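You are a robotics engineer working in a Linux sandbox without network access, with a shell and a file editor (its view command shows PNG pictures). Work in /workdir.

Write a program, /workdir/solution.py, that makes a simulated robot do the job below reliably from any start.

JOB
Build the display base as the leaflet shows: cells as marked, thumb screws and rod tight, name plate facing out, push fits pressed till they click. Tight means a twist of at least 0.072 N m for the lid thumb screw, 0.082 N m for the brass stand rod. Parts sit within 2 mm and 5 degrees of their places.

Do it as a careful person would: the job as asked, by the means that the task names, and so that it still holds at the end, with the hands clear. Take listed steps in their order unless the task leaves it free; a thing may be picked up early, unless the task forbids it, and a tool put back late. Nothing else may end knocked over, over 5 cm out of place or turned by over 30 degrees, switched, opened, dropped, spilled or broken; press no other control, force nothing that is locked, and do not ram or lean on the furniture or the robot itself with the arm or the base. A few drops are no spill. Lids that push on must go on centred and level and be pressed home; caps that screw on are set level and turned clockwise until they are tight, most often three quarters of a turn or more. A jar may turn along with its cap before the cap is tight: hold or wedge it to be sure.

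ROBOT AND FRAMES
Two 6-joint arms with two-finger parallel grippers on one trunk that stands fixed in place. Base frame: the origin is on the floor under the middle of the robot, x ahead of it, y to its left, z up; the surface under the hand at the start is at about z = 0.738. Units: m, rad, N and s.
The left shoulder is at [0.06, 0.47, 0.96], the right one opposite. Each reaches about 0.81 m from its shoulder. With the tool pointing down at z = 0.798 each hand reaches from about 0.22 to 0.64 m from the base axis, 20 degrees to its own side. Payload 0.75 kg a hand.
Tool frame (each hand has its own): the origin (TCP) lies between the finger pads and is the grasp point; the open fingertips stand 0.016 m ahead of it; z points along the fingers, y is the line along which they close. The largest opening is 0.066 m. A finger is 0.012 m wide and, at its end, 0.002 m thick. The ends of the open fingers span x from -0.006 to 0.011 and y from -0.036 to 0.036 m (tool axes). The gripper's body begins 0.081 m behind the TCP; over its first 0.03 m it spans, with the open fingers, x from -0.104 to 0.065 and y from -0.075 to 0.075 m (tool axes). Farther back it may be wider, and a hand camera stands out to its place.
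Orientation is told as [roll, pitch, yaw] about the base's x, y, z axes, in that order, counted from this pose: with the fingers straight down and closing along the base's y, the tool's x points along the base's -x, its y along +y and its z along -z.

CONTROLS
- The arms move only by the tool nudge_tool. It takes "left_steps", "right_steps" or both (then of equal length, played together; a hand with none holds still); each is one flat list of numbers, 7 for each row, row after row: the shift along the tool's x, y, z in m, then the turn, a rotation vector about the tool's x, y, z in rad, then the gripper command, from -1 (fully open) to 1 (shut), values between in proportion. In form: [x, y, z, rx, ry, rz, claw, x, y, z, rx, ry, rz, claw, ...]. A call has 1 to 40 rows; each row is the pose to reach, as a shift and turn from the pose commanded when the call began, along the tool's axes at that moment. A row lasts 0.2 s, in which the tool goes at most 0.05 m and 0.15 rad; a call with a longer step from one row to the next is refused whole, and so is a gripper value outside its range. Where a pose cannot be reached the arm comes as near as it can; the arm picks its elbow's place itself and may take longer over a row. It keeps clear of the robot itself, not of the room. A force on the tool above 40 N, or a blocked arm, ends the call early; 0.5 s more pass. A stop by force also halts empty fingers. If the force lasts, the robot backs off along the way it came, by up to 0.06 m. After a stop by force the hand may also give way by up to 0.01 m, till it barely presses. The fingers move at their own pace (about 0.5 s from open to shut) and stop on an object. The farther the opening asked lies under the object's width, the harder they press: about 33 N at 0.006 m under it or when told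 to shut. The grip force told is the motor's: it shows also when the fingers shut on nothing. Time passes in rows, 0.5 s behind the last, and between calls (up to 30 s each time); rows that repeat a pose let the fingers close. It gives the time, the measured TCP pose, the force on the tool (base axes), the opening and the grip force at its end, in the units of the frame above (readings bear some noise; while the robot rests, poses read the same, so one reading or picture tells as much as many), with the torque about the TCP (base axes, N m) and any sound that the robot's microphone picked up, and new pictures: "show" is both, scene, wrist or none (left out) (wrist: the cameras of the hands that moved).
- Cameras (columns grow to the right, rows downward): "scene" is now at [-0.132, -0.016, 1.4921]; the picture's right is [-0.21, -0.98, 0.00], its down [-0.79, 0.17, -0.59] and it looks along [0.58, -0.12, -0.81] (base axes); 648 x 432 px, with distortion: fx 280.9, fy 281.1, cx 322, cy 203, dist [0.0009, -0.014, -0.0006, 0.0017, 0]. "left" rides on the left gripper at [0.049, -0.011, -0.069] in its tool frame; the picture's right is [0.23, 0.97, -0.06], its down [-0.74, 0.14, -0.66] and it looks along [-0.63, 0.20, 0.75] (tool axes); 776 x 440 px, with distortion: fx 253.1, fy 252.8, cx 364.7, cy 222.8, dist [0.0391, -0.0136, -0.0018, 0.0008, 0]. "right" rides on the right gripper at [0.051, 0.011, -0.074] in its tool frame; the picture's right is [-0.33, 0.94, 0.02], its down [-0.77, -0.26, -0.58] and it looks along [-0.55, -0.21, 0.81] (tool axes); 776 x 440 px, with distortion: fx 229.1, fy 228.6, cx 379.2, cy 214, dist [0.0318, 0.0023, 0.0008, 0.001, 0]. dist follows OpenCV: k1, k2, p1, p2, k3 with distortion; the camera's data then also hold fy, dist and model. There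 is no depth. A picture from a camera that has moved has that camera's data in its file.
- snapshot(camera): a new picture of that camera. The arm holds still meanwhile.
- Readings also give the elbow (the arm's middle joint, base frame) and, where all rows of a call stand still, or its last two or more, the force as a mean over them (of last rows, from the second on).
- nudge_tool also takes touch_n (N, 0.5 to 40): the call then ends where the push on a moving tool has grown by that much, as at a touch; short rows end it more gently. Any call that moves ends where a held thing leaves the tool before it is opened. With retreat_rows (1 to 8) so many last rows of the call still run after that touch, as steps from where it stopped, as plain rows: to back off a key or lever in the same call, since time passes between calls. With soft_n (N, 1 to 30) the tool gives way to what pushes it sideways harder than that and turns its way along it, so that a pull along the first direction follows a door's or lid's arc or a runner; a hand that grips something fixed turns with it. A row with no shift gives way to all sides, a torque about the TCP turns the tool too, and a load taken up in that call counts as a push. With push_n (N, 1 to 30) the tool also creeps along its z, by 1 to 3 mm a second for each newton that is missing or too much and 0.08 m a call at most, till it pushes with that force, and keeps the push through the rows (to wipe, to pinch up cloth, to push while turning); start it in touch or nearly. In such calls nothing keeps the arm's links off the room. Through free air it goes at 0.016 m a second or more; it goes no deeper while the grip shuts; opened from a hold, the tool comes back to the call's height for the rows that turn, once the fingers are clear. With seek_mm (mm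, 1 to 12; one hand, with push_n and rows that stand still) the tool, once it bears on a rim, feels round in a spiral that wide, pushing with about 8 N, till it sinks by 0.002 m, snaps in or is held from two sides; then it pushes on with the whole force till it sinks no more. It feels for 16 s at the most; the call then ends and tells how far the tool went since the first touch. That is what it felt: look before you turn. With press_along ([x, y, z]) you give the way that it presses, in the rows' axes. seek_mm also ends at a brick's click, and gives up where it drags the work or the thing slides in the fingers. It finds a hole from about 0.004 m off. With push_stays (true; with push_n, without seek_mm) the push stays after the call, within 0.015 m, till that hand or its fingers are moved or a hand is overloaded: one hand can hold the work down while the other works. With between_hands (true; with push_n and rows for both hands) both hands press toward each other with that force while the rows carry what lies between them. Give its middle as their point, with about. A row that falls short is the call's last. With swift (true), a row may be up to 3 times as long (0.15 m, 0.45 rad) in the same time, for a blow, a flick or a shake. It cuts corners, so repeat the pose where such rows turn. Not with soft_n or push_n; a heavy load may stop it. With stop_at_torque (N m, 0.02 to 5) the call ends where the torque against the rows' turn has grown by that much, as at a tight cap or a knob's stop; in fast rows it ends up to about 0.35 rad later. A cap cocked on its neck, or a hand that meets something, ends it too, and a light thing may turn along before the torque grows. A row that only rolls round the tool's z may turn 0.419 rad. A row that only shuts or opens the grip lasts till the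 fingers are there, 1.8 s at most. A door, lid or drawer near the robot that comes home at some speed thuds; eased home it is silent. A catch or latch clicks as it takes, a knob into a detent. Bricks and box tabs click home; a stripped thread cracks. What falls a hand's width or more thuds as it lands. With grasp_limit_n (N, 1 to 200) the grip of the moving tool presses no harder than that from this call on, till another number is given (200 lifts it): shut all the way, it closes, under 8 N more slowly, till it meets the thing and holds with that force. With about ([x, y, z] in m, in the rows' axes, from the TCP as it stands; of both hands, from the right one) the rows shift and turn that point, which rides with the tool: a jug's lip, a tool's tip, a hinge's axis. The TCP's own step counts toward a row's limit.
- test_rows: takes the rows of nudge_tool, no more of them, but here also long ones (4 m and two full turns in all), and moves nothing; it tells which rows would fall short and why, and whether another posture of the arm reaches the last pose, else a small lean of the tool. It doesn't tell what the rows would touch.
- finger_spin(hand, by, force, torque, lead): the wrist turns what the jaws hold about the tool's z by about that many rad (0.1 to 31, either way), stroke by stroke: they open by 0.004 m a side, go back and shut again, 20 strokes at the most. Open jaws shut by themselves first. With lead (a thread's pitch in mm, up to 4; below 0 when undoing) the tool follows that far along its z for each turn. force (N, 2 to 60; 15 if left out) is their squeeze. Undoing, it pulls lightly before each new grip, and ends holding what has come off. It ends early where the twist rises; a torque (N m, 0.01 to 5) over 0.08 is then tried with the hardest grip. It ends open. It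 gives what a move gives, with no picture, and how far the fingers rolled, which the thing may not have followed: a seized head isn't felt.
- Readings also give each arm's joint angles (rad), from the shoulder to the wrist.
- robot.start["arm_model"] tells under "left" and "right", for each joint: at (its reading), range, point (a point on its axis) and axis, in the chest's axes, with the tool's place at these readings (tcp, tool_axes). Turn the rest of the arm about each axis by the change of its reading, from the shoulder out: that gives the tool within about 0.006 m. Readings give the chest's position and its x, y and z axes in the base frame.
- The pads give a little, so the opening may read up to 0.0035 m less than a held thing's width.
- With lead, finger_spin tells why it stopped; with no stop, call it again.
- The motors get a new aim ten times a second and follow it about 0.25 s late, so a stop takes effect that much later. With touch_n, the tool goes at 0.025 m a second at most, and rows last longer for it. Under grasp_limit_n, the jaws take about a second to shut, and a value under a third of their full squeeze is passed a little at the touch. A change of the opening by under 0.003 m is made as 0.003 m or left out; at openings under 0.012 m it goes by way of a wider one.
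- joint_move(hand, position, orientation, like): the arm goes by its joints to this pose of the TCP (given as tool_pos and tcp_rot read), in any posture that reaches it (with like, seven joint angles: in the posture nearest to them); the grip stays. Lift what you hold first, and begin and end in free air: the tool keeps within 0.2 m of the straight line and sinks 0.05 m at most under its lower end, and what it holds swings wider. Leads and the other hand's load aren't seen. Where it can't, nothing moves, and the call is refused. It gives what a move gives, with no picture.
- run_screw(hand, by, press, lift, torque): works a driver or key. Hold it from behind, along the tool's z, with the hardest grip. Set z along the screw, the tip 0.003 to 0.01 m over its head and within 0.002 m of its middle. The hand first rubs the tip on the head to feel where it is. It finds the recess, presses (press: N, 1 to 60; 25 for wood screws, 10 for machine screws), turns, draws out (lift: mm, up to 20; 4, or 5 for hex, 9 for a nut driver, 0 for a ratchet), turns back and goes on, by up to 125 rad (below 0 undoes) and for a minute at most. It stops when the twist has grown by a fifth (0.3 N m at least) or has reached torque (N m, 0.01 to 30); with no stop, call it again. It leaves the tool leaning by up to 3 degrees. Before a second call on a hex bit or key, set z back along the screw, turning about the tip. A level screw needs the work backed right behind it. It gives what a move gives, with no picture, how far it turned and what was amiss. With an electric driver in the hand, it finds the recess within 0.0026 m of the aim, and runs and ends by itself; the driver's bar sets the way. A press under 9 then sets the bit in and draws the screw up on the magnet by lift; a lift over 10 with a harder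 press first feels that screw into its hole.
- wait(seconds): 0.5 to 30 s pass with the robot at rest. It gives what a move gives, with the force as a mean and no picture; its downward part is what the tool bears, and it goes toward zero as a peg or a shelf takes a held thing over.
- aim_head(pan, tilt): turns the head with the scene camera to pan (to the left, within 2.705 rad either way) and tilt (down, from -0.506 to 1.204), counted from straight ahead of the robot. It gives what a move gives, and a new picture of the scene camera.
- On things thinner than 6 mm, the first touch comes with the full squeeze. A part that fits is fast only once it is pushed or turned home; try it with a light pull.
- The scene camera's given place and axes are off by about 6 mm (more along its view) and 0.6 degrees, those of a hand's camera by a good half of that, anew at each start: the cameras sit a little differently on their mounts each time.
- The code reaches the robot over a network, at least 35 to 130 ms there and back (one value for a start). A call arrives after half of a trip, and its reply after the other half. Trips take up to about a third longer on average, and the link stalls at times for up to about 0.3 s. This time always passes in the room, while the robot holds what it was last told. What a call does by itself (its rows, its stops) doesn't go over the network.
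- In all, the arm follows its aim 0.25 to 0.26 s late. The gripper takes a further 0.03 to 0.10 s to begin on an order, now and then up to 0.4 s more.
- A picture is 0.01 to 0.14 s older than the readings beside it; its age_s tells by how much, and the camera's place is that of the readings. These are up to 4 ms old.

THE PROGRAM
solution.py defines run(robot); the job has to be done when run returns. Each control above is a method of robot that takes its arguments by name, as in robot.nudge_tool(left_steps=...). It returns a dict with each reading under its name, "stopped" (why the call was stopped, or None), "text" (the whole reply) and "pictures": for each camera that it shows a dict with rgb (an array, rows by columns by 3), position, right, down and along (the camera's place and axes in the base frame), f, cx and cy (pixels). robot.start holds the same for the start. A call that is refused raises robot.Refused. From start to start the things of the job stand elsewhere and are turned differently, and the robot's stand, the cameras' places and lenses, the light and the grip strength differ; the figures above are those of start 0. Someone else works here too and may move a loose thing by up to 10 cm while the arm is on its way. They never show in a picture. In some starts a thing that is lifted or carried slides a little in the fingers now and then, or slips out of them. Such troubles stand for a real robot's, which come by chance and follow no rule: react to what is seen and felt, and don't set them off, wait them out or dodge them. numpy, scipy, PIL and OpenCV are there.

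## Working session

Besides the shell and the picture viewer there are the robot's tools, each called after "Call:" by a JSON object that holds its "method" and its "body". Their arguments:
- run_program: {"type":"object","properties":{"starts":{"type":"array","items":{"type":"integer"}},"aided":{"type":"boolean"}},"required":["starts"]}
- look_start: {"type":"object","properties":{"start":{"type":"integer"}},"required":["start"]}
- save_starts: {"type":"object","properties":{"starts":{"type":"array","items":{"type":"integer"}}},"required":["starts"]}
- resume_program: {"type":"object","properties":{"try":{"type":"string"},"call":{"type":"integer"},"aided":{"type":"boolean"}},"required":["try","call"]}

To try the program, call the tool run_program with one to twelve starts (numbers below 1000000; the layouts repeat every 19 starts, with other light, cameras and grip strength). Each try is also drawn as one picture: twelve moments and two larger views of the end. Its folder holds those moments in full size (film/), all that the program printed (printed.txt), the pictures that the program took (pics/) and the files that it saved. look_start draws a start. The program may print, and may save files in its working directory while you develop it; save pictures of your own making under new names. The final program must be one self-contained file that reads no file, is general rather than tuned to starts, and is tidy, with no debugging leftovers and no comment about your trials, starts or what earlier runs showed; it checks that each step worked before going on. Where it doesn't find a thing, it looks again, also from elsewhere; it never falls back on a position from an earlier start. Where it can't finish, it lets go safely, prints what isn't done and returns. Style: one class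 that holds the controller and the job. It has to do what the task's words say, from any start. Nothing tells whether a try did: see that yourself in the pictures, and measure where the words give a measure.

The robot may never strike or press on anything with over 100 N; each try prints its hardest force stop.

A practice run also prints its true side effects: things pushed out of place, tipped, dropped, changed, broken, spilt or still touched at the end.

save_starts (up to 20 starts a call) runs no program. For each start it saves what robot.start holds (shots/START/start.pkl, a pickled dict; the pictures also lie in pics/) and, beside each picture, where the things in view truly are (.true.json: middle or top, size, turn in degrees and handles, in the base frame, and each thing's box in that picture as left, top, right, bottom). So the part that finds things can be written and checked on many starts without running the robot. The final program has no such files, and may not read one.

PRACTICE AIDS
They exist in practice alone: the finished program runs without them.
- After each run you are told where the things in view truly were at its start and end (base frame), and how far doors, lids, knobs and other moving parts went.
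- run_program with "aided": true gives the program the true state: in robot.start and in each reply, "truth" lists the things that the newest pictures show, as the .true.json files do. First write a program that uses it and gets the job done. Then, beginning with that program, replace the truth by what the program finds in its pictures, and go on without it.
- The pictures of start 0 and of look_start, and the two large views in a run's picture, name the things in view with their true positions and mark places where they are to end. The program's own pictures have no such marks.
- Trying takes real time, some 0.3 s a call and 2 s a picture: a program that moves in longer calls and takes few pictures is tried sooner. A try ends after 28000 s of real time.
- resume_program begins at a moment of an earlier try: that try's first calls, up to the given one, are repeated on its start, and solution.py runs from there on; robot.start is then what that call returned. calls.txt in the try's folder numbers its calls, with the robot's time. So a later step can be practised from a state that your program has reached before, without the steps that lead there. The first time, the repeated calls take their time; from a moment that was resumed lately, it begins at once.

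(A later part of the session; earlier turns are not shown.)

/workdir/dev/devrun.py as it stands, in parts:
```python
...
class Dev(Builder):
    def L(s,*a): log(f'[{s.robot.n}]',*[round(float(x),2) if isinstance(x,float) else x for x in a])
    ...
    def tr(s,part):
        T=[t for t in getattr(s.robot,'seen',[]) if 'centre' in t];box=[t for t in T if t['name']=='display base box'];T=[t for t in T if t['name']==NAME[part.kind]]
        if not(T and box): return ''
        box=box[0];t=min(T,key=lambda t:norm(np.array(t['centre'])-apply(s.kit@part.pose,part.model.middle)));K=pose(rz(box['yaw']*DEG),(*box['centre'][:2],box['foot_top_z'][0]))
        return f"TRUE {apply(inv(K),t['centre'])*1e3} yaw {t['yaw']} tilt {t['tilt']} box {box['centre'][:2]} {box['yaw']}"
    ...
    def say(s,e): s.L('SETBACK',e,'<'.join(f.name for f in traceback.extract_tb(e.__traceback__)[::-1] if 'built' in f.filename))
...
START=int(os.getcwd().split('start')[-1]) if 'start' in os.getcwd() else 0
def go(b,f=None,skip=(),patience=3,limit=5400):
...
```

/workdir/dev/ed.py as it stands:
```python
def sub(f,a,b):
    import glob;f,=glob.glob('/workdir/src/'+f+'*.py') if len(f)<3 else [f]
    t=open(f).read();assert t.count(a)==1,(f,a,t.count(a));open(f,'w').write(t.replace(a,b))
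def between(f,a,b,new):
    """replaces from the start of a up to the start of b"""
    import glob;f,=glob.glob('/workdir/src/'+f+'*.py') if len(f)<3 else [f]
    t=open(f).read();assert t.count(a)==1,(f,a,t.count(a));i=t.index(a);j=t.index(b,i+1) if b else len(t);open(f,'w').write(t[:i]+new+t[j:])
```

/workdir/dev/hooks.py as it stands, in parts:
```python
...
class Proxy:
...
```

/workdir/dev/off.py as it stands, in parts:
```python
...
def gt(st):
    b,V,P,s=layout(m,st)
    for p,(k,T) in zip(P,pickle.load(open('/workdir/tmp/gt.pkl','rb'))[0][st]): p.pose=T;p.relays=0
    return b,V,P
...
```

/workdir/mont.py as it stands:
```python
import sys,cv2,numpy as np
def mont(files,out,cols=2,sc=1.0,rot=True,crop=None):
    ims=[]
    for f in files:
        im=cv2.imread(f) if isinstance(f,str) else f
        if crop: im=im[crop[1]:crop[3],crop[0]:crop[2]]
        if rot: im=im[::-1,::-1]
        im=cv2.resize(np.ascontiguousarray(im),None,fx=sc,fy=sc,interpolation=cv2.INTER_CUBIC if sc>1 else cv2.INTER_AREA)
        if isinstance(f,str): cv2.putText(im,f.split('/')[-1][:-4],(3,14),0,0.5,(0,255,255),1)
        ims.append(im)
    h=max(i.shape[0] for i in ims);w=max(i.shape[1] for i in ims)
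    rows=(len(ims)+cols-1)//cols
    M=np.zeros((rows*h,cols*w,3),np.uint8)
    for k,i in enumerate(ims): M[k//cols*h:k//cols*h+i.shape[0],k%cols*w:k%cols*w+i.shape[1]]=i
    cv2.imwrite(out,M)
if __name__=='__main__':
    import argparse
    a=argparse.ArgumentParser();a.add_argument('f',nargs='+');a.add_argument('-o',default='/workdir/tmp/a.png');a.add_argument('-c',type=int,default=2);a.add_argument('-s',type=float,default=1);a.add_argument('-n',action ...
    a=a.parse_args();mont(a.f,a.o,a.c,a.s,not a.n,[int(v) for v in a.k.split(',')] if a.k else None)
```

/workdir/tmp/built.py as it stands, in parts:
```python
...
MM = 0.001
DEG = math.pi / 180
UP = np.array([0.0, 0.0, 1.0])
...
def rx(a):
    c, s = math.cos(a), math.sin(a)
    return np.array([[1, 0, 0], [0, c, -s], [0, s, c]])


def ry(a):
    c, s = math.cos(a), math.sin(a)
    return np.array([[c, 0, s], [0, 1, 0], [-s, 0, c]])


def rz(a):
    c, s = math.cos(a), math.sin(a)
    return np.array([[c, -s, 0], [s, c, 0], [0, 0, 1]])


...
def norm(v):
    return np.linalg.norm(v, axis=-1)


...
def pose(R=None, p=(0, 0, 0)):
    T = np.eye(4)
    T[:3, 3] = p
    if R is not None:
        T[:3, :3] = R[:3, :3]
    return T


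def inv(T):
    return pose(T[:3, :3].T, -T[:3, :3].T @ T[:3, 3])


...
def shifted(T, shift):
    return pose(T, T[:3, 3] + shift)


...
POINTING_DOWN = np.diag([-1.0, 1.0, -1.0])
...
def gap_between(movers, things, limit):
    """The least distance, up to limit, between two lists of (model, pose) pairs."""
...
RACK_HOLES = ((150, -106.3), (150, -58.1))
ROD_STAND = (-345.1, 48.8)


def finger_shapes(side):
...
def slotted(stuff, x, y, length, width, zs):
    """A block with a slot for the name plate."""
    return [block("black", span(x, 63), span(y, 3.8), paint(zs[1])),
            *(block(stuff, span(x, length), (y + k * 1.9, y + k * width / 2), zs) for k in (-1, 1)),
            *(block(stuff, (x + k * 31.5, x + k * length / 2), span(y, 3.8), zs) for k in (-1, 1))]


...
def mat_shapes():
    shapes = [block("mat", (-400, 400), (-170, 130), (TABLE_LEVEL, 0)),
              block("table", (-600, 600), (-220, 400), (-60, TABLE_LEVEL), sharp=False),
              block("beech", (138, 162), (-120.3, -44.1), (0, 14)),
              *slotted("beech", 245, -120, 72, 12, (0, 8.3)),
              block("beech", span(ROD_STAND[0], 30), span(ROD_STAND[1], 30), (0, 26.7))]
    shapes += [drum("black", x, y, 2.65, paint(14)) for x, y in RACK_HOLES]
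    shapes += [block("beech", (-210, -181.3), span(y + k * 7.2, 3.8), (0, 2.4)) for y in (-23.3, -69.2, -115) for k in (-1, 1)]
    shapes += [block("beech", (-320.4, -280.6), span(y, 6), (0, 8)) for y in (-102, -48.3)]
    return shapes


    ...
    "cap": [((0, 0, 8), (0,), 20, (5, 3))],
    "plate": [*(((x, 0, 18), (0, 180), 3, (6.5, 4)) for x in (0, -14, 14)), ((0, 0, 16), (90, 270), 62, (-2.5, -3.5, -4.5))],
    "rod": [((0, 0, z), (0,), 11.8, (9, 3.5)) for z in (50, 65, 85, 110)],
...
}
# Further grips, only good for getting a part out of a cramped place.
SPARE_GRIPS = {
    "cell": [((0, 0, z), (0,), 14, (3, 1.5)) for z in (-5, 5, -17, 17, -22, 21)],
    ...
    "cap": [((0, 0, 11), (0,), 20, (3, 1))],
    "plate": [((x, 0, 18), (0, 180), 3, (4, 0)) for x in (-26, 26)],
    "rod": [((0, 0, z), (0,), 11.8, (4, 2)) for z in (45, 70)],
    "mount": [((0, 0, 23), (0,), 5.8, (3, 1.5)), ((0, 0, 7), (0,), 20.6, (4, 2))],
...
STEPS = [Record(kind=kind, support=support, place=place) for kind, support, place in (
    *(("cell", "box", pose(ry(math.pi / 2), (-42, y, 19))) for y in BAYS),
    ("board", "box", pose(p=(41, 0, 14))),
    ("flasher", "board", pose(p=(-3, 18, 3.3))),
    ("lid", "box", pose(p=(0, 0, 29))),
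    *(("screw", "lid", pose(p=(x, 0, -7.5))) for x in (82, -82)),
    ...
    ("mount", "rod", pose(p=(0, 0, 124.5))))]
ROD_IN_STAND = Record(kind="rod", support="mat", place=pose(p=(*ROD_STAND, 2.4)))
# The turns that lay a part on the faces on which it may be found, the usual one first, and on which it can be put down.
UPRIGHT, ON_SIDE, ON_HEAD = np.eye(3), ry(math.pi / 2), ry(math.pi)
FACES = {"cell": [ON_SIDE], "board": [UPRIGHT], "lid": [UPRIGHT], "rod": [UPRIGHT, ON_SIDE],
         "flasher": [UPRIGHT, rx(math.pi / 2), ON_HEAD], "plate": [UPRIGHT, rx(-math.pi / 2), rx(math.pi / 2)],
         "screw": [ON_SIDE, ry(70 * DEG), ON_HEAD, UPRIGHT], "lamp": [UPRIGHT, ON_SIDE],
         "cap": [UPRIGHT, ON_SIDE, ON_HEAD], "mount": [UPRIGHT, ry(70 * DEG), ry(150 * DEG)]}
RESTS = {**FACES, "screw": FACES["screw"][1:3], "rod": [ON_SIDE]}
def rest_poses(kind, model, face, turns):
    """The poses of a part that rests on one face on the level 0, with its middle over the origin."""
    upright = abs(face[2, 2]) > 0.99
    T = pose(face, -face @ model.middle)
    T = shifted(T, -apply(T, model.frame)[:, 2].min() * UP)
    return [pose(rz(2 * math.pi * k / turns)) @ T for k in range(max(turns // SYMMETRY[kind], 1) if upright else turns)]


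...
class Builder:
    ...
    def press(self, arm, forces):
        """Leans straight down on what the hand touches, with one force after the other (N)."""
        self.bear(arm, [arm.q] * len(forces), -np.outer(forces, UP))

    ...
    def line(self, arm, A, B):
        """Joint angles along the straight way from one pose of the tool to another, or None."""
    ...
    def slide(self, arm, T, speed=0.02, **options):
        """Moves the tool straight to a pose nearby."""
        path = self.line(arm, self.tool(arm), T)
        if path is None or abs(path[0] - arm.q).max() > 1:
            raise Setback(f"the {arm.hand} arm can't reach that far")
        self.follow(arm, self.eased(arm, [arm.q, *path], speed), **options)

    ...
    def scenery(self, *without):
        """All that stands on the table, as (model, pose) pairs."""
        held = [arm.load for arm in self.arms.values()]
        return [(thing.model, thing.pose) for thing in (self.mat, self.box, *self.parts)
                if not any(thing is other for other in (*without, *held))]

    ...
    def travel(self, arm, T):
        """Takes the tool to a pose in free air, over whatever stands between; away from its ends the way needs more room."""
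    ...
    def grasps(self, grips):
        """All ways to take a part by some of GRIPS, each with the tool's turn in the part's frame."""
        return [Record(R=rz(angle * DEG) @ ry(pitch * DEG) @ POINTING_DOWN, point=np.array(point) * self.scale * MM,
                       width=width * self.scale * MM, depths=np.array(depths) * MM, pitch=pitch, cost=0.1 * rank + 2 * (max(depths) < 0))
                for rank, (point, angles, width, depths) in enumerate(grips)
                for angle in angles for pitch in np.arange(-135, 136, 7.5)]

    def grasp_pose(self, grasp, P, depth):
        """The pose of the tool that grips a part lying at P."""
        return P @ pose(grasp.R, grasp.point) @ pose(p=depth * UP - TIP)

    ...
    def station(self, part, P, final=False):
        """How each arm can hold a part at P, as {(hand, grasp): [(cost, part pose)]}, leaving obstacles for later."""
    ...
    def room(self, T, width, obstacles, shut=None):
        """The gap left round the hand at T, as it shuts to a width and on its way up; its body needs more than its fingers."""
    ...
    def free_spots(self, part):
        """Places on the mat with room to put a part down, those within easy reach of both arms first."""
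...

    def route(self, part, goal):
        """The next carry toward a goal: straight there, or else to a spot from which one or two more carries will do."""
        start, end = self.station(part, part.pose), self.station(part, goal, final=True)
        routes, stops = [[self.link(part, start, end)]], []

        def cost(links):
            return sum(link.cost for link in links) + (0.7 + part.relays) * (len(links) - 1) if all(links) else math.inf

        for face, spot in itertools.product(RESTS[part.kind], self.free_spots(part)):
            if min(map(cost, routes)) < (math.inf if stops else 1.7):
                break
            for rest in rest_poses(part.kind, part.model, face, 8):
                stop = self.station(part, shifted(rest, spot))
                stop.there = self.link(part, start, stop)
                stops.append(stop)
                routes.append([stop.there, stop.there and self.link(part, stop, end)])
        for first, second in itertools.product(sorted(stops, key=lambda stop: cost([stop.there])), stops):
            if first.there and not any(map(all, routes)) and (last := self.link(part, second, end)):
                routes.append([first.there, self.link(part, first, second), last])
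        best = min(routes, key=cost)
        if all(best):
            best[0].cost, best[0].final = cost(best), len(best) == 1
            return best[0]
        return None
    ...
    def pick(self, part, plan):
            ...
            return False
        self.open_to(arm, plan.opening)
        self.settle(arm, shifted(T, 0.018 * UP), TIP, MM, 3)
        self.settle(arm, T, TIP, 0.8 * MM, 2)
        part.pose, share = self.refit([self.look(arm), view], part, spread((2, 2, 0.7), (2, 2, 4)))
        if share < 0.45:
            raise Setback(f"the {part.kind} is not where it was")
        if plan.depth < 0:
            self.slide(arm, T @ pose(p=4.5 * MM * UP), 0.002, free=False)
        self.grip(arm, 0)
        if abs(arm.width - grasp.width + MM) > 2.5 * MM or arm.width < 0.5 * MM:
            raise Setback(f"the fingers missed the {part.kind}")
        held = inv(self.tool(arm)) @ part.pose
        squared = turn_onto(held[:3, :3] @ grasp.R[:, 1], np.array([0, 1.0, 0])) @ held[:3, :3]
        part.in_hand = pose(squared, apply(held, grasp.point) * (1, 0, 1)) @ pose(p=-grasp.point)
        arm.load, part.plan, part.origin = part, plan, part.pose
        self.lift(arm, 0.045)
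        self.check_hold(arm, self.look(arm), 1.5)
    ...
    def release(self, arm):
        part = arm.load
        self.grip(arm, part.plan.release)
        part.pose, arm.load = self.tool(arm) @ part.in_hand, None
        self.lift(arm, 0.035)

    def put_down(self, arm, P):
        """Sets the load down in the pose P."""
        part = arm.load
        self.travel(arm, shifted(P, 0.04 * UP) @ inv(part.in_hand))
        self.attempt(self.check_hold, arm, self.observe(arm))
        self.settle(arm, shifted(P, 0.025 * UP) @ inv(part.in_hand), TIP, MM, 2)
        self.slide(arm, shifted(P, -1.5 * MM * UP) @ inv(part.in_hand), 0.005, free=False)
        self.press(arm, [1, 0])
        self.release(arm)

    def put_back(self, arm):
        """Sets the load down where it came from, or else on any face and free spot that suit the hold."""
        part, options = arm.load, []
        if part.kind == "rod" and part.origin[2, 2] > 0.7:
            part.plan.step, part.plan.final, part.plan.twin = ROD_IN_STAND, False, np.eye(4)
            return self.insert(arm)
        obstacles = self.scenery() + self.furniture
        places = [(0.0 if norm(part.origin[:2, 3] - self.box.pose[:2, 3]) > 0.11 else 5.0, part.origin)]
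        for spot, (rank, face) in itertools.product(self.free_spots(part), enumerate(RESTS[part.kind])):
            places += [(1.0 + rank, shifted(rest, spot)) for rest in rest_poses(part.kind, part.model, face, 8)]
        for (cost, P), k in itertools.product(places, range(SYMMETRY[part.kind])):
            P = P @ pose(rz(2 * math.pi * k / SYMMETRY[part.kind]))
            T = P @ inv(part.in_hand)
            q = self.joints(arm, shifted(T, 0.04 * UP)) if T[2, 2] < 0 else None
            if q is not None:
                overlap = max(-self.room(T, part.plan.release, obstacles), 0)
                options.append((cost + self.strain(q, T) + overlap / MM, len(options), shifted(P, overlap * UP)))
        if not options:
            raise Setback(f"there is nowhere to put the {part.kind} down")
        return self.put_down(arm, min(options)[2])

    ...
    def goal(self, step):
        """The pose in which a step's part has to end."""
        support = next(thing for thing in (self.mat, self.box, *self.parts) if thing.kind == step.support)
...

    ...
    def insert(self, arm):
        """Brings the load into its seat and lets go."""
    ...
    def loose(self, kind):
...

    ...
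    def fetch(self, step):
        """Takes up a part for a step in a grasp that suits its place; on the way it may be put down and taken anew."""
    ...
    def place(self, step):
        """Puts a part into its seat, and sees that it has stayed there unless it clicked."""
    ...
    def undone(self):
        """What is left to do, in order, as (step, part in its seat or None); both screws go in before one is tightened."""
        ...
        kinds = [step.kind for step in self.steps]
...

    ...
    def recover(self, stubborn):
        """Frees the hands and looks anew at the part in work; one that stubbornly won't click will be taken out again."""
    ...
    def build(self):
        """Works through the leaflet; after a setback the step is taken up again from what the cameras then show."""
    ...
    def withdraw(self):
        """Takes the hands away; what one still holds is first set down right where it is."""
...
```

View /workdir/tmp/a.png

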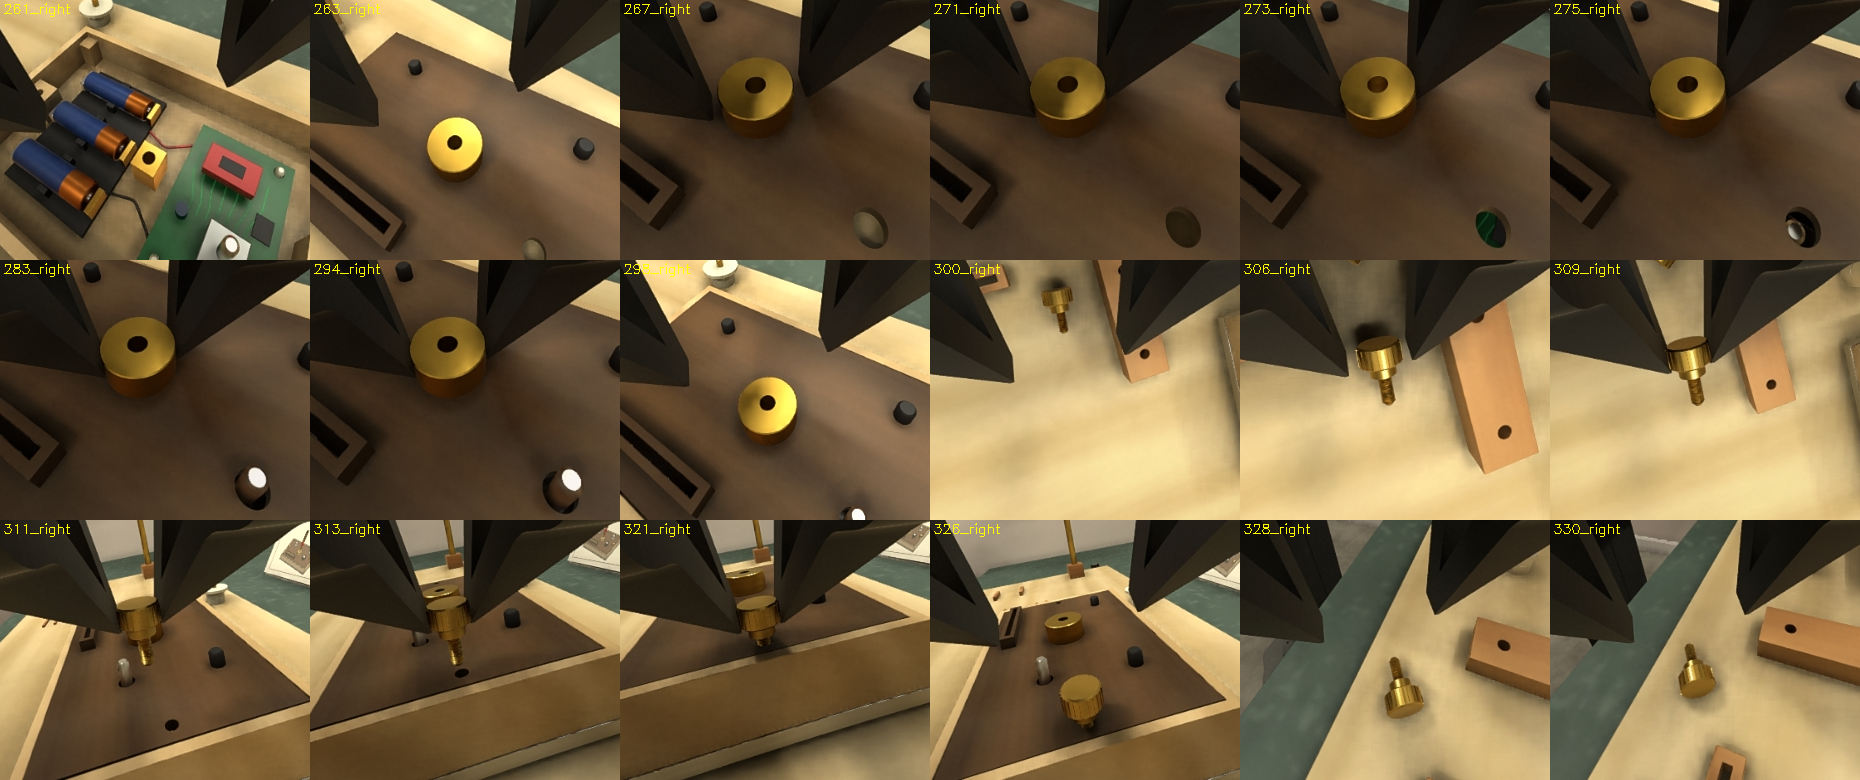

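```bash
cd /workdir && export OMP_NUM_THREADS=1 OPENBLAS_NUM_THREADS=1; cp -r src tmp/src_041; PYTHONPATH=dev python - <<'E'
from ed import *
sub('c','''((0, 0, 16), (90, 270), 62, (-2.5, -3.5, -4.5))''','''((0, 0, 12), (90, 270), 62, (-2.5, -3.5, -4.5))''')
sub('c','''# Further grips, only good for getting a part out of a cramped place.
''','''# Further grips, only good for getting a part out of a cramped place; numbers at the end roll the grip about x (degrees).
''')
sub('c','''    "plate": [((x, 0, 18), (0, 180), 3, (4, 0)) for x in (-26, 26)],
''','''    "plate": [*(((x, 0, 12), (0, 180), 24, (-2.5,), 90, -90) for x in (0, -14, 14)),
              *(((x, 0, 18), (0, 180), 3, (4, 0)) for x in (-26, 26))],
''')
sub('c','''ROD_STAND = (-345.1, 48.8)
''','''ROD_STAND = (-345.1, 48.8)
PLATE_STAND = (245, -120)
''')
sub('c','''*slotted("beech", 245, -120, 72''','''*slotted("beech", *PLATE_STAND, 72''')
sub('c','''ROD_IN_STAND = Record(kind="rod", support="mat", place=pose(p=(*ROD_STAND, 2.4)))
''','''# The places on the mat that keep a tippy part upright.
STANDS = {"rod": Record(support="mat", place=pose(p=(*ROD_STAND, 2.4))), "plate": Record(support="mat", place=pose(p=(*PLATE_STAND, 0.3)))}
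''')
sub('o','''        return [Record(R=rz(angle * DEG) @ ry(pitch * DEG) @ POINTING_DOWN, point=np.array(point) * self.scale * MM,
                       width=width * self.scale * MM, depths=np.array(depths) * MM, pitch=pitch, cost=0.1 * rank + 2 * (max(depths) < 0))
                for rank, (point, angles, width, depths) in enumerate(grips)
                for angle in angles for pitch in np.arange(-135, 136, 7.5)]
''','''        return [Record(R=rx(roll * DEG) @ rz(angle * DEG) @ ry(pitch * DEG) @ POINTING_DOWN, point=np.array(point) * self.scale * MM,
                       width=width * self.scale * MM, depths=np.array(depths) * MM, pitch=pitch, cost=0.1 * rank + 2 * (width > 50))
                for rank, (point, angles, width, depths, *rolls) in enumerate(grips)
                for roll, angle, pitch in itertools.product(rolls or [0], angles, np.arange(-135, 136, 7.5))]
''')
sub('o','''    def route(self, part, goal):''','''    def stand_poses(self, part):
        return [self.goal(STANDS[part.kind]) @ pose(rz(yaw)) for yaw in (0, math.pi)] if part.kind in STANDS else []

    def route(self, part, goal):''')
sub('o','''        for face, spot in itertools.product(RESTS[part.kind], self.free_spots(part)):
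            if min(map(cost, routes)) < (math.inf if stops else 1.7):
                break
            for rest in rest_poses(part.kind, part.model, face, 8):
                stop = self.station(part, shifted(rest, spot))
''','''        spots = self.free_spots(part)
        groups = [[shifted(rest, spot) for rest in rest_poses(part.kind, part.model, face, 8)] for face in RESTS[part.kind] for spot in spots]
        if part.kind == "plate":
            groups[:len(spots)] = [self.stand_poses(part)]
        for group in groups:
            if min(map(cost, routes)) < (math.inf if stops else 1.7):
                break
            for P in group:
                stop = self.station(part, P)
''')
sub('p','''            self.slide(arm, T @ pose(p=4.5 * MM * UP), 0.002, free=False)
''','''            self.slide(arm, self.grasp_pose(grasp, part.pose, plan.depth + 4 * MM), 0.002, free=False)
            self.press(arm, [1, 2])
''')
sub('p','''        """Sets the load down in the pose P."""
        part = arm.load
''','''        """Sets the load down in the pose P, which may be in its stand."""
        part = arm.load
        for home in self.stand_poses(part)[:1]:
            if P[2, 2] > 0.7 and norm((P - home)[:2, 3]) < 6 * MM:
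                part.plan.step, part.plan.final = STANDS[part.kind], False
                part.plan.twin = pose(rz(math.pi * (P[:3, 0] @ home[:3, 0] < 0)))
                return self.insert(arm)
''')
sub('p','''        self.press(arm, [1, 0])
        self.release(arm)
''','''        self.press(arm, [1, 0])
        return self.release(arm)
''')
between('p','''        """Sets the load down where it came from''','''        for spot, (rank, face)''','''        """Sets the load down in its stand or where it came from, or else on any face and free spot that suit the hold."""
        part, obstacles, options = arm.load, self.scenery() + self.furniture, []
        places = [(0.0 if norm(part.origin[:2, 3] - self.box.pose[:2, 3]) > 0.11 else 5.0, part.origin)]
        if part.origin[2, 2] > 0.7 and part.plan.step.support != "mat":
            places += [(-9.0, P) for P in self.stand_poses(part)]
''')
sub('p','''        return self.put_down(arm, min(options)[2])''','''        self.put_down(arm, min(options)[2])''')
E
cat > tmp/z8.py <<'E'
import sys;sys.path.insert(0,'/workdir/dev')
from off import *
def desc(b,p,plan): return f"{plan.arm.hand[0]}w{plan.grasp.width/b.scale*1e3:.0f} {plan.cost:.1f}"+','.join(f"{round(math.asin(b.grasp_pose(plan.grasp,S,0)[2,0])/DEG):+d}" for S in (plan.start,plan.end))+f"@{plan.end[0,3]*1e3:.0f},{plan.end[1,3]*1e3:.0f}"
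for st in map(int,sys.argv[1:]):
    b,V,P=gt(st);b.parts=P;rng=np.random.default_rng(st)
    for a in b.arms.values(): a.fix=np.eye(4)
    for p in P: p.step=None
    for step in STEPS:
        p=b.loose(step.kind)[0]
        if step.kind=='plate': break
        p.pose=b.goal(step);p.step=step
    P0=p.pose
    for face in FACES['plate'][1:]:
      for j in (0,12,int(rng.integers(24))):
        p.pose=shifted(rest_poses('plate',p.model,face,24)[j],np.array([.24,-.145,0]) if j%12==0 else np.array([rng.uniform(-.1,.05),-.095,0]));p.relays=0;s='';t=time.time()
        for k in range(5):
            pl=b.route(p,b.goal(step))
            if not pl: s+='NONE';break
            s+=desc(b,p,pl)
            if pl.final: break
            s+=' > ';p.pose=pl.end;p.relays+=1
        print(st,'up' if face[2,1]<0 else 'down',j*15,s,'%.0fs'%(time.time()-t),flush=True)
E
(python tmp/z8.py 7 15 3 > tmp/o1.txt 2>&1 &); python tmp/z8.py 6 2 12 > tmp/o2.txt 2>&1; sleep 20; cat tmp/o1.txt tmp/o2.txt
```

```text
7 up 0 rw62 4.1+38,-52@-36,-39 1s
7 up 180 rw62 4.6-30,+60@-36,-39 0s
7 up 330 rw24 5.2+0,+0@-87,-120 > rw62 4.1-38,+52@-36,-39 3s
7 down 0 rw24 5.8+0,+0@53,-112 > rw62 5.7+38,-52@240,-118 > rw3 0.1-7,-7@-36,-39 8s
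7 down 180 rw62 4.6+38,-52@240,-118 > rw3 0.1-7,-7@-36,-39 1s
7 down 225 rw24 5.8+0,+0@53,-112 > rw62 5.7+38,-52@240,-118 > rw3 0.1-7,-7@-36,-39 12s
15 up 0 rw62 4.1+38,-52@-34,-37 1s
15 up 180 rw62 4.1-38,+52@-34,-37 0s
15 up 330 rw24 5.3+0,+0@11,-120 > lw62 4.1-38,+52@-34,-37 3s
15 down 0 rw62 5.1-38,+52@228,-112 > rw3 0.7+22,+22@-34,-37 1s
15 down 180 rw62 5.1+38,-52@228,-112 > rw3 0.7+22,+22@-34,-37 1s
15 down 240 lw24 6.2+0,+0@-71,-120 > rw62 6.0-38,+52@228,-112 > rw3 0.7+22,+22@-34,-37 11s
3 up 0 rw62 4.1+38,-52@-35,-38 1s
3 up 180 rw24 5.3+7,+7@-112,-112 > rw62 4.1-38,+52@-35,-38 2s
3 up 285 rw24 5.3+0,+0@-112,-112 > rw62 4.1-38,+52@-35,-38 2s
3 down 0 rw24 5.9+7,+7@-52,-112 > rw62 5.6-45,+45@233,-114 > rw3 0.0+0,+0@-35,-38 7s
3 down 180 rw24 5.9+7,+7@-71,-120 > rw62 5.6-45,+45@233,-114 > rw3 0.0+0,+0@-35,-38 9s
3 down 30 rw24 5.8+0,+0@-52,-112 > rw62 5.6-45,+45@233,-114 > rw3 0.0+0,+0@-35,-38 7s
6 up 0 rw62 4.1+38,-52@-34,-37 0s
6 up 180 rw24 5.2+0,+0@-112,-112 > rw62 4.1-38,+52@-34,-37 2s
6 up 150 rw62 4.1-38,+52@-34,-37 1s
6 down 0 rw24 6.3+0,+0@-112,-112 > rw62 5.1+52,-38@-34,-37 4s
6 down 180 rw24 6.3+0,+0@-112,-112 > rw62 5.1+52,-38@-34,-37 4s
6 down 180 rw24 6.3+0,+0@-112,-112 > rw62 5.1+52,-38@-34,-37 4s
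2 up 0 rw62 4.1+38,-52@-35,-38 1s
2 up 180 rw24 5.3+0,+0@-60,-109 > rw62 4.1-38,+52@-35,-38 2s
2 up 300 lw24 5.3+0,+0@-60,-109 > rw62 4.1-38,+52@-35,-38 2s
2 down 0 rw24 5.7+0,+0@68,-112 > rw62 5.6-45,+45@231,-113 > rw3 0.0+0,+0@-35,-38 7s
2 down 180 rw62 4.7+38,-52@231,-113 > rw3 0.0+0,+0@-35,-38 1s
2 down 90 rw24 5.8+0,+0@49,-120 > rw62 5.6-45,+45@231,-113 > rw3 0.0+0,+0@-35,-38 13s
12 up 0 rw62 4.1+38,-52@-35,-38 1s
12 up 180 rw62 4.4-38,+52@-35,-38 0s
12 up 210 rw62 4.3+45,-45@-35,-38 1s
12 down 0 rw24 5.7+0,+0@53,-112 > rw62 5.6-45,+45@235,-115 > rw3 0.0+0,+0@-35,-38 8s
12 down 180 rw62 4.7+38,-52@235,-115 > rw3 0.0+0,+0@-35,-38 1s
12 down 90 lw24 6.1+0,+0@-143,-127 > rw62 6.0-45,+45@235,-115 > rw3 0.0+0,+0@-35,-38 12s
```

```bash
cd /workdir && cat > solution.py <<'E'
import sys; sys.path.insert(0,'/workdir/dev')
from devrun import *
def run(robot):
    b=Dev(Proxy(robot));rng=np.random.default_rng(START)
    def f():
        lid,step=b.steps;b.steps=[lid];b.build();b.steps=[lid,step]
        for k in range(3):
            if time.time()-T0>2600: break
            p=[p for p in b.parts if p.kind=='plate'][0];p.step=None;p.fast=False;p.relays=0
            try:
                arm=b.fetch(step)
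                for _ in range(200):
                    spot=np.array([rng.uniform(.2,.26),-.137,0]) if k==0 else np.array([rng.uniform(-.1,.1),rng.uniform(-.115,-.095),0])
                    yaw=rng.normal()*.2+math.pi*rng.integers(2) if k==0 else rng.uniform(-3,3)
                    S=b.mat.pose@pose(rz(yaw),spot*b.scale/.96);P=shifted(S@pose(rx((-1)**(START+k)*25*DEG)),4*MM*UP);T=P@inv(p.in_hand)
                    if b.line(arm,T,shifted(T,.05*UP)) and gap_between([(p.model,shifted(P,6*MM*UP))],b.scenery(),.01)>.006 and b.room(T,.016,b.scenery())>2*MM: break
                b.travel(arm,shifted(T,.04*UP));b.slide(arm,T,.005,free=False);p.plan.release=.016;b.release(arm);p.pose=S;p.read=False
                b.L('TOPPLED',k,(-1)**(START+k))
            except Setback as e: b.say(e);b.recover(False)
            n=b.robot.n;b.build();print('round',k,'calls',b.robot.n-n,'undone',len(b.undone()),b.tr([p for p in b.parts if p.kind=='plate'][0]) if not b.undone() else '')
            if b.undone(): break
        b.withdraw()
    go(b,f,patience=4,skip=('cell','board','flasher','screw','lamp','cap','rod','mount'))
E
```

```text
(no output)
```

Call:
{"method": "run_program", "body": {"starts": [83,21,25,34,31,22,46,47], "aided": true}}

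```text
start 83: the program ran to its end; ended at 391 s after 163 calls; force stops 0; side effects: none; picture: runs/042_start83/film.png
truly, at the start (base frame, m): base lid middle [0.537, -0.292, 0.749], turned -79.0 degrees; name plate middle [0.357, -0.325, 0.752], turned 89.0 degrees; battery cell middle [0.349, 0.171, 0.747], turned 68.0 degrees; battery cell middle [0.449, 0.161, 0.747], turned -153.0 degrees; battery cell middle [0.488, 0.272, 0.747], turned -175.0 degrees; dimmer board middle [0.408, 0.318, 0.756], turned 16.0 degrees; flasher module middle [0.42, 0.086, 0.745], turned -58.0 degrees; lid thumb screw middle [0.34, -0.236, 0.748], turned 113.0 degrees; lid thumb screw middle [0.419, -0.257, 0.748], turned 0.0 degrees; dimmer cap middle [0.585, 0.342, 0.739], turned -8.0 degrees; uplight lamp middle [0.393, -0.145, 0.75], turned -127.0 degrees; uplight lamp middle [0.462, -0.373, 0.75], turned -66.0 degrees; brass stand rod middle [0.533, 0.272, 0.808], turned 70.0 degrees; hull mount middle [0.586, 0.054, 0.754], turned 21.0 degrees; display base box middle [0.492, -0.067, 0.757], turned -89.0 degrees; display base board middle [0.472, -0.068, 0.749], turned -89.0 degrees
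truly, at the end (base frame, m): base lid middle [0.492, -0.066, 0.778], turned -89.0 degrees; name plate middle [0.385, -0.09, 0.742], turned -66.0 degrees; battery cell middle [0.347, 0.172, 0.747], turned 68.0 degrees; battery cell middle [0.449, 0.162, 0.747], turned -153.0 degrees; battery cell middle [0.489, 0.271, 0.747], turned -175.0 degrees; dimmer board middle [0.408, 0.318, 0.756], turned 16.0 degrees; flasher module middle [0.42, 0.087, 0.745], turned -58.0 degrees; lid thumb screw middle [0.345, -0.239, 0.748], turned 36.0 degrees; lid thumb screw middle [0.413, -0.254, 0.748], turned 86.0 degrees; dimmer cap middle [0.585, 0.342, 0.739], turned -8.0 degrees; uplight lamp middle [0.394, -0.145, 0.75], turned -127.0 degrees; uplight lamp middle [0.462, -0.373, 0.75], turned -66.0 degrees; brass stand rod middle [0.534, 0.272, 0.808], turned 70.0 degrees; hull mount middle [0.586, 0.054, 0.754], turned 21.0 degrees; display base box middle [0.492, -0.067, 0.757], turned -89.0 degrees; display base board middle [0.472, -0.067, 0.749], turned -89.0 degrees
round 0 calls 35 undone 0 TRUE [-37.7 -38.3  45. ] yaw -89.0 tilt 0 box [0.492, -0.067] -89.0
calls 163 real 508 wall 391 cpu 56 failed ['CRASH'] undone ['plate'] setbacks 1

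start 21: the program ran to its end; ended at 644 s after 291 calls; force stops 0; side effects: none; picture: runs/042_start21/film.png
truly, at the start (base frame, m): base lid middle [0.473, -0.264, 0.752], turned 83.0 degrees; name plate middle [0.3, -0.295, 0.755], turned 76.0 degrees; battery cell middle [0.484, 0.189, 0.751], turned -78.0 degrees; battery cell middle [0.315, -0.172, 0.751], turned 9.0 degrees; battery cell middle [0.283, 0.22, 0.751], turned -80.0 degrees; dimmer board middle [0.345, 0.21, 0.765], turned -165.0 degrees; flasher module middle [0.46, 0.311, 0.749], turned -179.0 degrees; lid thumb screw middle [0.395, -0.247, 0.751], turned -31.0 degrees; lid thumb screw middle [0.298, -0.235, 0.751], turned 99.0 degrees; dimmer cap middle [0.416, 0.296, 0.751], turned 100.0 degrees; uplight lamp middle [0.423, -0.4, 0.754], turned -128.0 degrees; uplight lamp middle [0.357, -0.243, 0.754], turned -92.0 degrees; brass stand rod middle [0.474, 0.271, 0.809], turned -89.0 degrees; hull mount middle [0.544, -0.078, 0.757], turned -19.0 degrees; display base box middle [0.434, -0.055, 0.76], turned -89.0 degrees; display base board middle [0.416, -0.056, 0.752], turned -89.0 degrees
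truly, at the end (base frame, m): base lid middle [0.436, -0.056, 0.78], turned -88.0 degrees; name plate middle [0.343, -0.093, 0.745], turned 171.0 degrees; battery cell middle [0.486, 0.19, 0.751], turned -78.0 degrees; battery cell middle [0.317, -0.173, 0.751], turned 9.0 degrees; battery cell middle [0.284, 0.22, 0.751], turned -80.0 degrees; dimmer board middle [0.346, 0.21, 0.765], turned -165.0 degrees; flasher module middle [0.46, 0.312, 0.749], turned -179.0 degrees; lid thumb screw middle [0.388, -0.235, 0.752], turned 41.0 degrees; lid thumb screw middle [0.308, -0.247, 0.752], turned 27.0 degrees; dimmer cap middle [0.416, 0.296, 0.751], turned 100.0 degrees; uplight lamp middle [0.425, -0.4, 0.754], turned -128.0 degrees; uplight lamp middle [0.359, -0.238, 0.754], turned -90.0 degrees; brass stand rod middle [0.475, 0.271, 0.809], turned -89.0 degrees; hull mount middle [0.546, -0.078, 0.757], turned -19.0 degrees; display base box middle [0.436, -0.056, 0.76], turned -88.0 degrees; display base board middle [0.417, -0.055, 0.752], turned -89.0 degrees
round 0 calls 50 undone 0 TRUE [-37.3 -36.7  47. ] yaw -89.0 tilt 8 box [0.434, -0.056] -88.0
round 1 calls 97 undone 0 TRUE [-36.3 -37.8  43. ] yaw -88.0 tilt 0 box [0.436, -0.056] -88.0
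calls 291 real 963 wall 833 cpu 77 failed ['CRASH'] undone ['plate'] setbacks 1

start 25: the program ran to its end; ended at 269 s after 116 calls; force stops 0; side effects: none; picture: runs/042_start25/film.png
truly, at the start (base frame, m): base lid middle [0.487, -0.394, 0.752], turned -75.0 degrees; name plate middle [0.334, -0.414, 0.755], turned 97.0 degrees; battery cell middle [0.436, 0.219, 0.742], turned -173.0 degrees; battery cell middle [0.447, 0.093, 0.75], turned 113.0 degrees; battery cell middle [0.303, 0.002, 0.75], turned -138.0 degrees; dimmer board middle [0.353, 0.184, 0.759], turned -46.0 degrees; flasher module middle [0.506, 0.1, 0.748], turned 118.0 degrees; lid thumb screw middle [0.358, -0.486, 0.751], turned -134.0 degrees; lid thumb screw middle [0.302, -0.437, 0.751], turned 168.0 degrees; dimmer cap middle [0.351, -0.348, 0.751], turned 59.0 degrees; uplight lamp middle [0.348, 0.083, 0.753], turned 71.0 degrees; uplight lamp middle [0.384, -0.38, 0.753], turned 150.0 degrees; brass stand rod middle [0.5, 0.132, 0.808], turned -90.0 degrees; hull mount middle [0.56, -0.134, 0.756], turned 22.0 degrees; display base box middle [0.456, -0.187, 0.759], turned -90.0 degrees; display base board middle [0.437, -0.187, 0.752], turned -90.0 degrees
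truly, at the end (base frame, m): base lid middle [0.456, -0.188, 0.779], turned -89.0 degrees; name plate middle [0.329, -0.39, 0.745], turned -90.0 degrees; battery cell middle [0.436, 0.219, 0.742], turned -173.0 degrees; battery cell middle [0.447, 0.093, 0.75], turned 113.0 degrees; battery cell middle [0.303, 0.002, 0.75], turned -138.0 degrees; dimmer board middle [0.353, 0.184, 0.759], turned -46.0 degrees; flasher module middle [0.506, 0.1, 0.748], turned 118.0 degrees; lid thumb screw middle [0.361, -0.489, 0.751], turned -134.0 degrees; lid thumb screw middle [0.303, -0.433, 0.751], turned 168.0 degrees; dimmer cap middle [0.351, -0.349, 0.751], turned 59.0 degrees; uplight lamp middle [0.348, 0.083, 0.753], turned 71.0 degrees; uplight lamp middle [0.384, -0.38, 0.753], turned 150.0 degrees; brass stand rod middle [0.5, 0.132, 0.808], turned -90.0 degrees; hull mount middle [0.56, -0.134, 0.756], turned 22.0 degrees; display base board middle [0.437, -0.187, 0.752], turned -90.0 degrees; display base box middle [0.456, -0.187, 0.759], turned -90.0 degrees
calls 116 real 406 wall 265 cpu 69 failed ['CRASH'] undone ['plate'] setbacks 1

start 34: the program ran to its end; ended at 577 s after 262 calls; force stops 0; side effects: none; picture: runs/042_start34/film.png
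truly, at the start (base frame, m): base lid middle [0.565, -0.319, 0.76], turned -128.0 degrees; name plate middle [0.382, -0.236, 0.763], turned 88.0 degrees; battery cell middle [0.527, 0.202, 0.758], turned 176.0 degrees; battery cell middle [0.417, 0.286, 0.758], turned -59.0 degrees; battery cell middle [0.514, 0.383, 0.75], turned 3.0 degrees; dimmer board middle [0.619, 0.373, 0.762], turned 95.0 degrees; flasher module middle [0.413, 0.345, 0.756], turned 8.0 degrees; lid thumb screw middle [0.426, -0.244, 0.759], turned 65.0 degrees; lid thumb screw middle [0.538, -0.133, 0.759], turned 60.0 degrees; dimmer cap middle [0.422, -0.292, 0.759], turned 46.0 degrees; uplight lamp middle [0.405, 0.229, 0.761], turned 137.0 degrees; uplight lamp middle [0.363, -0.294, 0.761], turned -49.0 degrees; brass stand rod middle [0.595, 0.295, 0.816], turned -95.0 degrees; hull mount middle [0.627, 0.056, 0.764], turned -91.0 degrees; display base box middle [0.522, -0.02, 0.767], turned -95.0 degrees; display base board middle [0.504, -0.019, 0.76], turned -95.0 degrees
truly, at the end (base frame, m): base lid middle [0.523, -0.02, 0.787], turned -95.0 degrees; name plate middle [0.448, 0.021, 0.753], turned -94.0 degrees; battery cell middle [0.527, 0.202, 0.758], turned 176.0 degrees; battery cell middle [0.417, 0.286, 0.758], turned -59.0 degrees; battery cell middle [0.514, 0.383, 0.75], turned 3.0 degrees; dimmer board middle [0.619, 0.373, 0.762], turned 94.0 degrees; flasher module middle [0.414, 0.345, 0.756], turned 8.0 degrees; lid thumb screw middle [0.439, -0.25, 0.759], turned 64.0 degrees; lid thumb screw middle [0.551, -0.14, 0.759], turned 60.0 degrees; dimmer cap middle [0.422, -0.292, 0.759], turned 46.0 degrees; uplight lamp middle [0.405, 0.229, 0.761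], turned 137.0 degrees; uplight lamp middle [0.363, -0.293, 0.761], turned -49.0 degrees; brass stand rod middle [0.595, 0.295, 0.816], turned -95.0 degrees; hull mount middle [0.627, 0.056, 0.764], turned -91.0 degrees; display base box middle [0.522, -0.02, 0.767], turned -95.0 degrees; display base board middle [0.504, -0.019, 0.76], turned -95.0 degrees
round 0 calls 76 undone 0 TRUE [-32.9 -37.   42. ] yaw -94.0 tilt 0 box [0.522, -0.02] -95.0
calls 262 real 947 wall 834 cpu 63 failed ['CRASH'] undone ['plate'] setbacks 1

start 31: the program ran to its end; ended at 256 s after 107 calls; force stops 0; side effects: none; picture: runs/042_start31/film.png
truly, at the start (base frame, m): base lid middle [0.513, -0.306, 0.762], turned -82.0 degrees; name plate middle [0.357, -0.319, 0.765], turned 78.0 degrees; battery cell middle [0.538, 0.272, 0.76], turned -41.0 degrees; battery cell middle [0.419, 0.283, 0.76], turned 168.0 degrees; battery cell middle [0.476, 0.268, 0.76], turned 69.0 degrees; dimmer board middle [0.387, 0.156, 0.774], turned -27.0 degrees; flasher module middle [0.396, 0.057, 0.759], turned -80.0 degrees; lid thumb screw middle [0.311, -0.248, 0.761], turned 82.0 degrees; lid thumb screw middle [0.391, -0.414, 0.761], turned -67.0 degrees; dimmer cap middle [0.312, -0.328, 0.761], turned 117.0 degrees; uplight lamp middle [0.349, -0.264, 0.764], turned -82.0 degrees; uplight lamp middle [0.514, 0.213, 0.764], turned 12.0 degrees; brass stand rod middle [0.532, 0.237, 0.82], turned 17.0 degrees; hull mount middle [0.573, -0.19, 0.767], turned 97.0 degrees; display base box middle [0.468, -0.091, 0.77], turned -93.0 degrees; display base board middle [0.449, -0.09, 0.762], turned -93.0 degrees
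truly, at the end (base frame, m): base lid middle [0.468, -0.091, 0.79], turned -93.0 degrees; name plate middle [0.342, -0.32, 0.765], turned -93.0 degrees; battery cell middle [0.538, 0.272, 0.761], turned -41.0 degrees; battery cell middle [0.419, 0.283, 0.761], turned 168.0 degrees; battery cell middle [0.476, 0.268, 0.761], turned 69.0 degrees; dimmer board middle [0.387, 0.156, 0.774], turned -27.0 degrees; flasher module middle [0.396, 0.057, 0.759], turned -80.0 degrees; lid thumb screw middle [0.309, -0.248, 0.762], turned 82.0 degrees; lid thumb screw middle [0.393, -0.413, 0.762], turned -67.0 degrees; dimmer cap middle [0.312, -0.328, 0.761], turned 117.0 degrees; uplight lamp middle [0.349, -0.264, 0.764], turned -82.0 degrees; uplight lamp middle [0.514, 0.213, 0.764], turned 12.0 degrees; brass stand rod middle [0.532, 0.237, 0.82], turned 17.0 degrees; hull mount middle [0.573, -0.19, 0.767], turned 97.0 degrees; display base board middle [0.449, -0.09, 0.762], turned -93.0 degrees; display base box middle [0.468, -0.091, 0.77], turned -93.0 degrees
calls 107 real 326 wall 242 cpu 33 failed ['CRASH'] undone ['plate'] setbacks 1

start 22: the program ran to its end; ended at 251 s after 98 calls; force stops 0; side effects: none; picture: runs/042_start22/film.png
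truly, at the start (base frame, m): base lid middle [0.468, -0.391, 0.75], turned -86.0 degrees; name plate middle [0.318, -0.405, 0.753], turned 84.0 degrees; battery cell middle [0.413, 0.017, 0.751], turned 5.0 degrees; battery cell middle [0.49, 0.01, 0.748], turned 171.0 degrees; battery cell middle [0.534, 0.201, 0.748], turned 132.0 degrees; dimmer board middle [0.415, 0.239, 0.753], turned -59.0 degrees; flasher module middle [0.312, 0.132, 0.747], turned 158.0 degrees; lid thumb screw middle [0.326, -0.295, 0.749], turned 100.0 degrees; lid thumb screw middle [0.295, -0.374, 0.749], turned 154.0 degrees; dimmer cap middle [0.378, -0.385, 0.749], turned 122.0 degrees; uplight lamp middle [0.34, 0.059, 0.752], turned 159.0 degrees; uplight lamp middle [0.343, -0.513, 0.752], turned -32.0 degrees; brass stand rod middle [0.484, 0.157, 0.807], turned -89.0 degrees; hull mount middle [0.587, 0.15, 0.746], turned -95.0 degrees; display base box middle [0.44, -0.172, 0.758], turned -89.0 degrees; display base board middle [0.421, -0.172, 0.75], turned -89.0 degrees
truly, at the end (base frame, m): base lid middle [0.44, -0.171, 0.778], turned -89.0 degrees; name plate middle [0.31, -0.429, 0.743], turned 101.0 degrees; battery cell middle [0.413, 0.017, 0.751], turned 5.0 degrees; battery cell middle [0.49, 0.01, 0.748], turned 171.0 degrees; battery cell middle [0.534, 0.201, 0.748], turned 132.0 degrees; dimmer board middle [0.415, 0.239, 0.753], turned -59.0 degrees; flasher module middle [0.312, 0.132, 0.747], turned 158.0 degrees; lid thumb screw middle [0.326, -0.295, 0.749], turned 100.0 degrees; lid thumb screw middle [0.295, -0.374, 0.749], turned 154.0 degrees; dimmer cap middle [0.378, -0.385, 0.749], turned 122.0 degrees; uplight lamp middle [0.34, 0.059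, 0.752], turned 159.0 degrees; uplight lamp middle [0.343, -0.513, 0.752], turned -32.0 degrees; brass stand rod middle [0.484, 0.157, 0.807], turned -89.0 degrees; hull mount middle [0.587, 0.15, 0.746], turned -95.0 degrees; display base board middle [0.421, -0.172, 0.75], turned -89.0 degrees; display base box middle [0.44, -0.171, 0.758], turned -89.0 degrees
calls 98 real 292 wall 188 cpu 47 failed ['CRASH'] undone ['plate'] setbacks 1

start 46: the program ran to its end; ended at 336 s after 142 calls; force stops 0; side effects: none; picture: runs/042_start46/film.png
truly, at the start (base frame, m): base lid middle [0.482, -0.447, 0.761], turned -105.0 degrees; name plate middle [0.321, -0.398, 0.764], turned 102.0 degrees; battery cell middle [0.287, 0.091, 0.759], turned -126.0 degrees; battery cell middle [0.344, 0.042, 0.759], turned -141.0 degrees; battery cell middle [0.474, 0.072, 0.759], turned 76.0 degrees; dimmer board middle [0.38, 0.151, 0.772], turned -166.0 degrees; flasher module middle [0.55, 0.228, 0.749], turned -34.0 degrees; lid thumb screw middle [0.411, 0.0, 0.76], turned 0.0 degrees; lid thumb screw middle [0.353, -0.367, 0.76], turned -167.0 degrees; dimmer cap middle [0.478, 0.207, 0.754], turned -178.0 degrees; uplight lamp middle [0.37, -0.395, 0.763], turned 38.0 degrees; uplight lamp middle [0.368, -0.488, 0.763], turned 150.0 degrees; brass stand rod middle [0.482, 0.144, 0.817], turned -89.0 degrees; hull mount middle [0.589, -0.045, 0.757], turned -77.0 degrees; display base box middle [0.441, -0.178, 0.769], turned -89.0 degrees; display base board middle [0.423, -0.179, 0.761], turned -89.0 degrees
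truly, at the end (base frame, m): base lid middle [0.442, -0.178, 0.788], turned -89.0 degrees; name plate middle [0.321, -0.062, 0.754], turned 1.0 degrees; battery cell middle [0.287, 0.091, 0.759], turned -126.0 degrees; battery cell middle [0.344, 0.042, 0.76], turned -141.0 degrees; battery cell middle [0.474, 0.072, 0.76], turned 76.0 degrees; dimmer board middle [0.38, 0.151, 0.772], turned -166.0 degrees; flasher module middle [0.55, 0.228, 0.749], turned -34.0 degrees; lid thumb screw middle [0.408, 0.0, 0.76], turned 87.0 degrees; lid thumb screw middle [0.354, -0.37, 0.76], turned -166.0 degrees; dimmer cap middle [0.478, 0.207, 0.754], turned -178.0 degrees; uplight lamp middle [0.37, -0.395, 0.763], turned 38.0 degrees; uplight lamp middle [0.368, -0.488, 0.763], turned 150.0 degrees; brass stand rod middle [0.482, 0.144, 0.817], turned -89.0 degrees; hull mount middle [0.589, -0.045, 0.757], turned -77.0 degrees; display base box middle [0.441, -0.178, 0.769], turned -89.0 degrees; display base board middle [0.423, -0.178, 0.761], turned -89.0 degrees
calls 142 real 461 wall 315 cpu 70 failed ['CRASH'] undone ['plate'] setbacks 1

start 47: the program ran to its end; ended at 395 s after 173 calls; force stops 0; side effects: none; picture: runs/042_start47/film.png
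truly, at the start (base frame, m): base lid middle [0.446, -0.296, 0.751], turned -67.0 degrees; name plate middle [0.3, -0.259, 0.754], turned 91.0 degrees; battery cell middle [0.443, 0.238, 0.749], turned 176.0 degrees; battery cell middle [0.395, 0.339, 0.749], turned 23.0 degrees; battery cell middle [0.348, 0.125, 0.75], turned -104.0 degrees; dimmer board middle [0.359, 0.264, 0.764], turned -116.0 degrees; flasher module middle [0.258, 0.204, 0.748], turned 8.0 degrees; lid thumb screw middle [0.383, -0.362, 0.75], turned 125.0 degrees; lid thumb screw middle [0.261, -0.232, 0.75], turned 1.0 degrees; dimmer cap middle [0.548, 0.348, 0.742], turned 62.0 degrees; uplight lamp middle [0.442, -0.184, 0.753], turned -153.0 degrees; uplight lamp middle [0.403, -0.188, 0.753], turned -166.0 degrees; brass stand rod middle [0.444, 0.293, 0.807], turned -89.0 degrees; hull mount middle [0.518, 0.105, 0.756], turned -173.0 degrees; display base box middle [0.406, -0.029, 0.759], turned -89.0 degrees; display base board middle [0.387, -0.029, 0.751], turned -89.0 degrees
truly, at the end (base frame, m): base lid middle [0.408, -0.027, 0.778], turned -88.0 degrees; name plate middle [0.37, 0.006, 0.786], turned -88.0 degrees; battery cell middle [0.444, 0.24, 0.75], turned 176.0 degrees; battery cell middle [0.396, 0.341, 0.749], turned 23.0 degrees; battery cell middle [0.35, 0.127, 0.75], turned -104.0 degrees; dimmer board middle [0.361, 0.267, 0.764], turned -116.0 degrees; flasher module middle [0.26, 0.206, 0.748], turned 9.0 degrees; lid thumb screw middle [0.263, -0.236, 0.751], turned 1.0 degrees; uplight lamp middle [0.444, -0.182, 0.753], turned -153.0 degrees; uplight lamp middle [0.405, -0.186, 0.753], turned -166.0 degrees; brass stand rod middle [0.446, 0.295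, 0.807], turned -88.0 degrees; hull mount middle [0.52, 0.107, 0.756], turned -173.0 degrees; display base box middle [0.408, -0.026, 0.759], turned -88.0 degrees; display base board middle [0.389, -0.027, 0.751], turned -88.0 degrees; yellow duster middle [0.358, -0.609, 0.753], its own corners [[0.435, -0.543, 0.736], [0.454, -0.653, 0.736], [0.341, -0.568, 0.775], [0.299, -0.5, 0.736]], 23% lying open; display base leaflet middle [0.716, 0.03, 0.867], turned -99.0 degrees
calls 173 real 549 wall 422 cpu 61 failed ['CRASH'] undone ['plate'] setbacks 1
```

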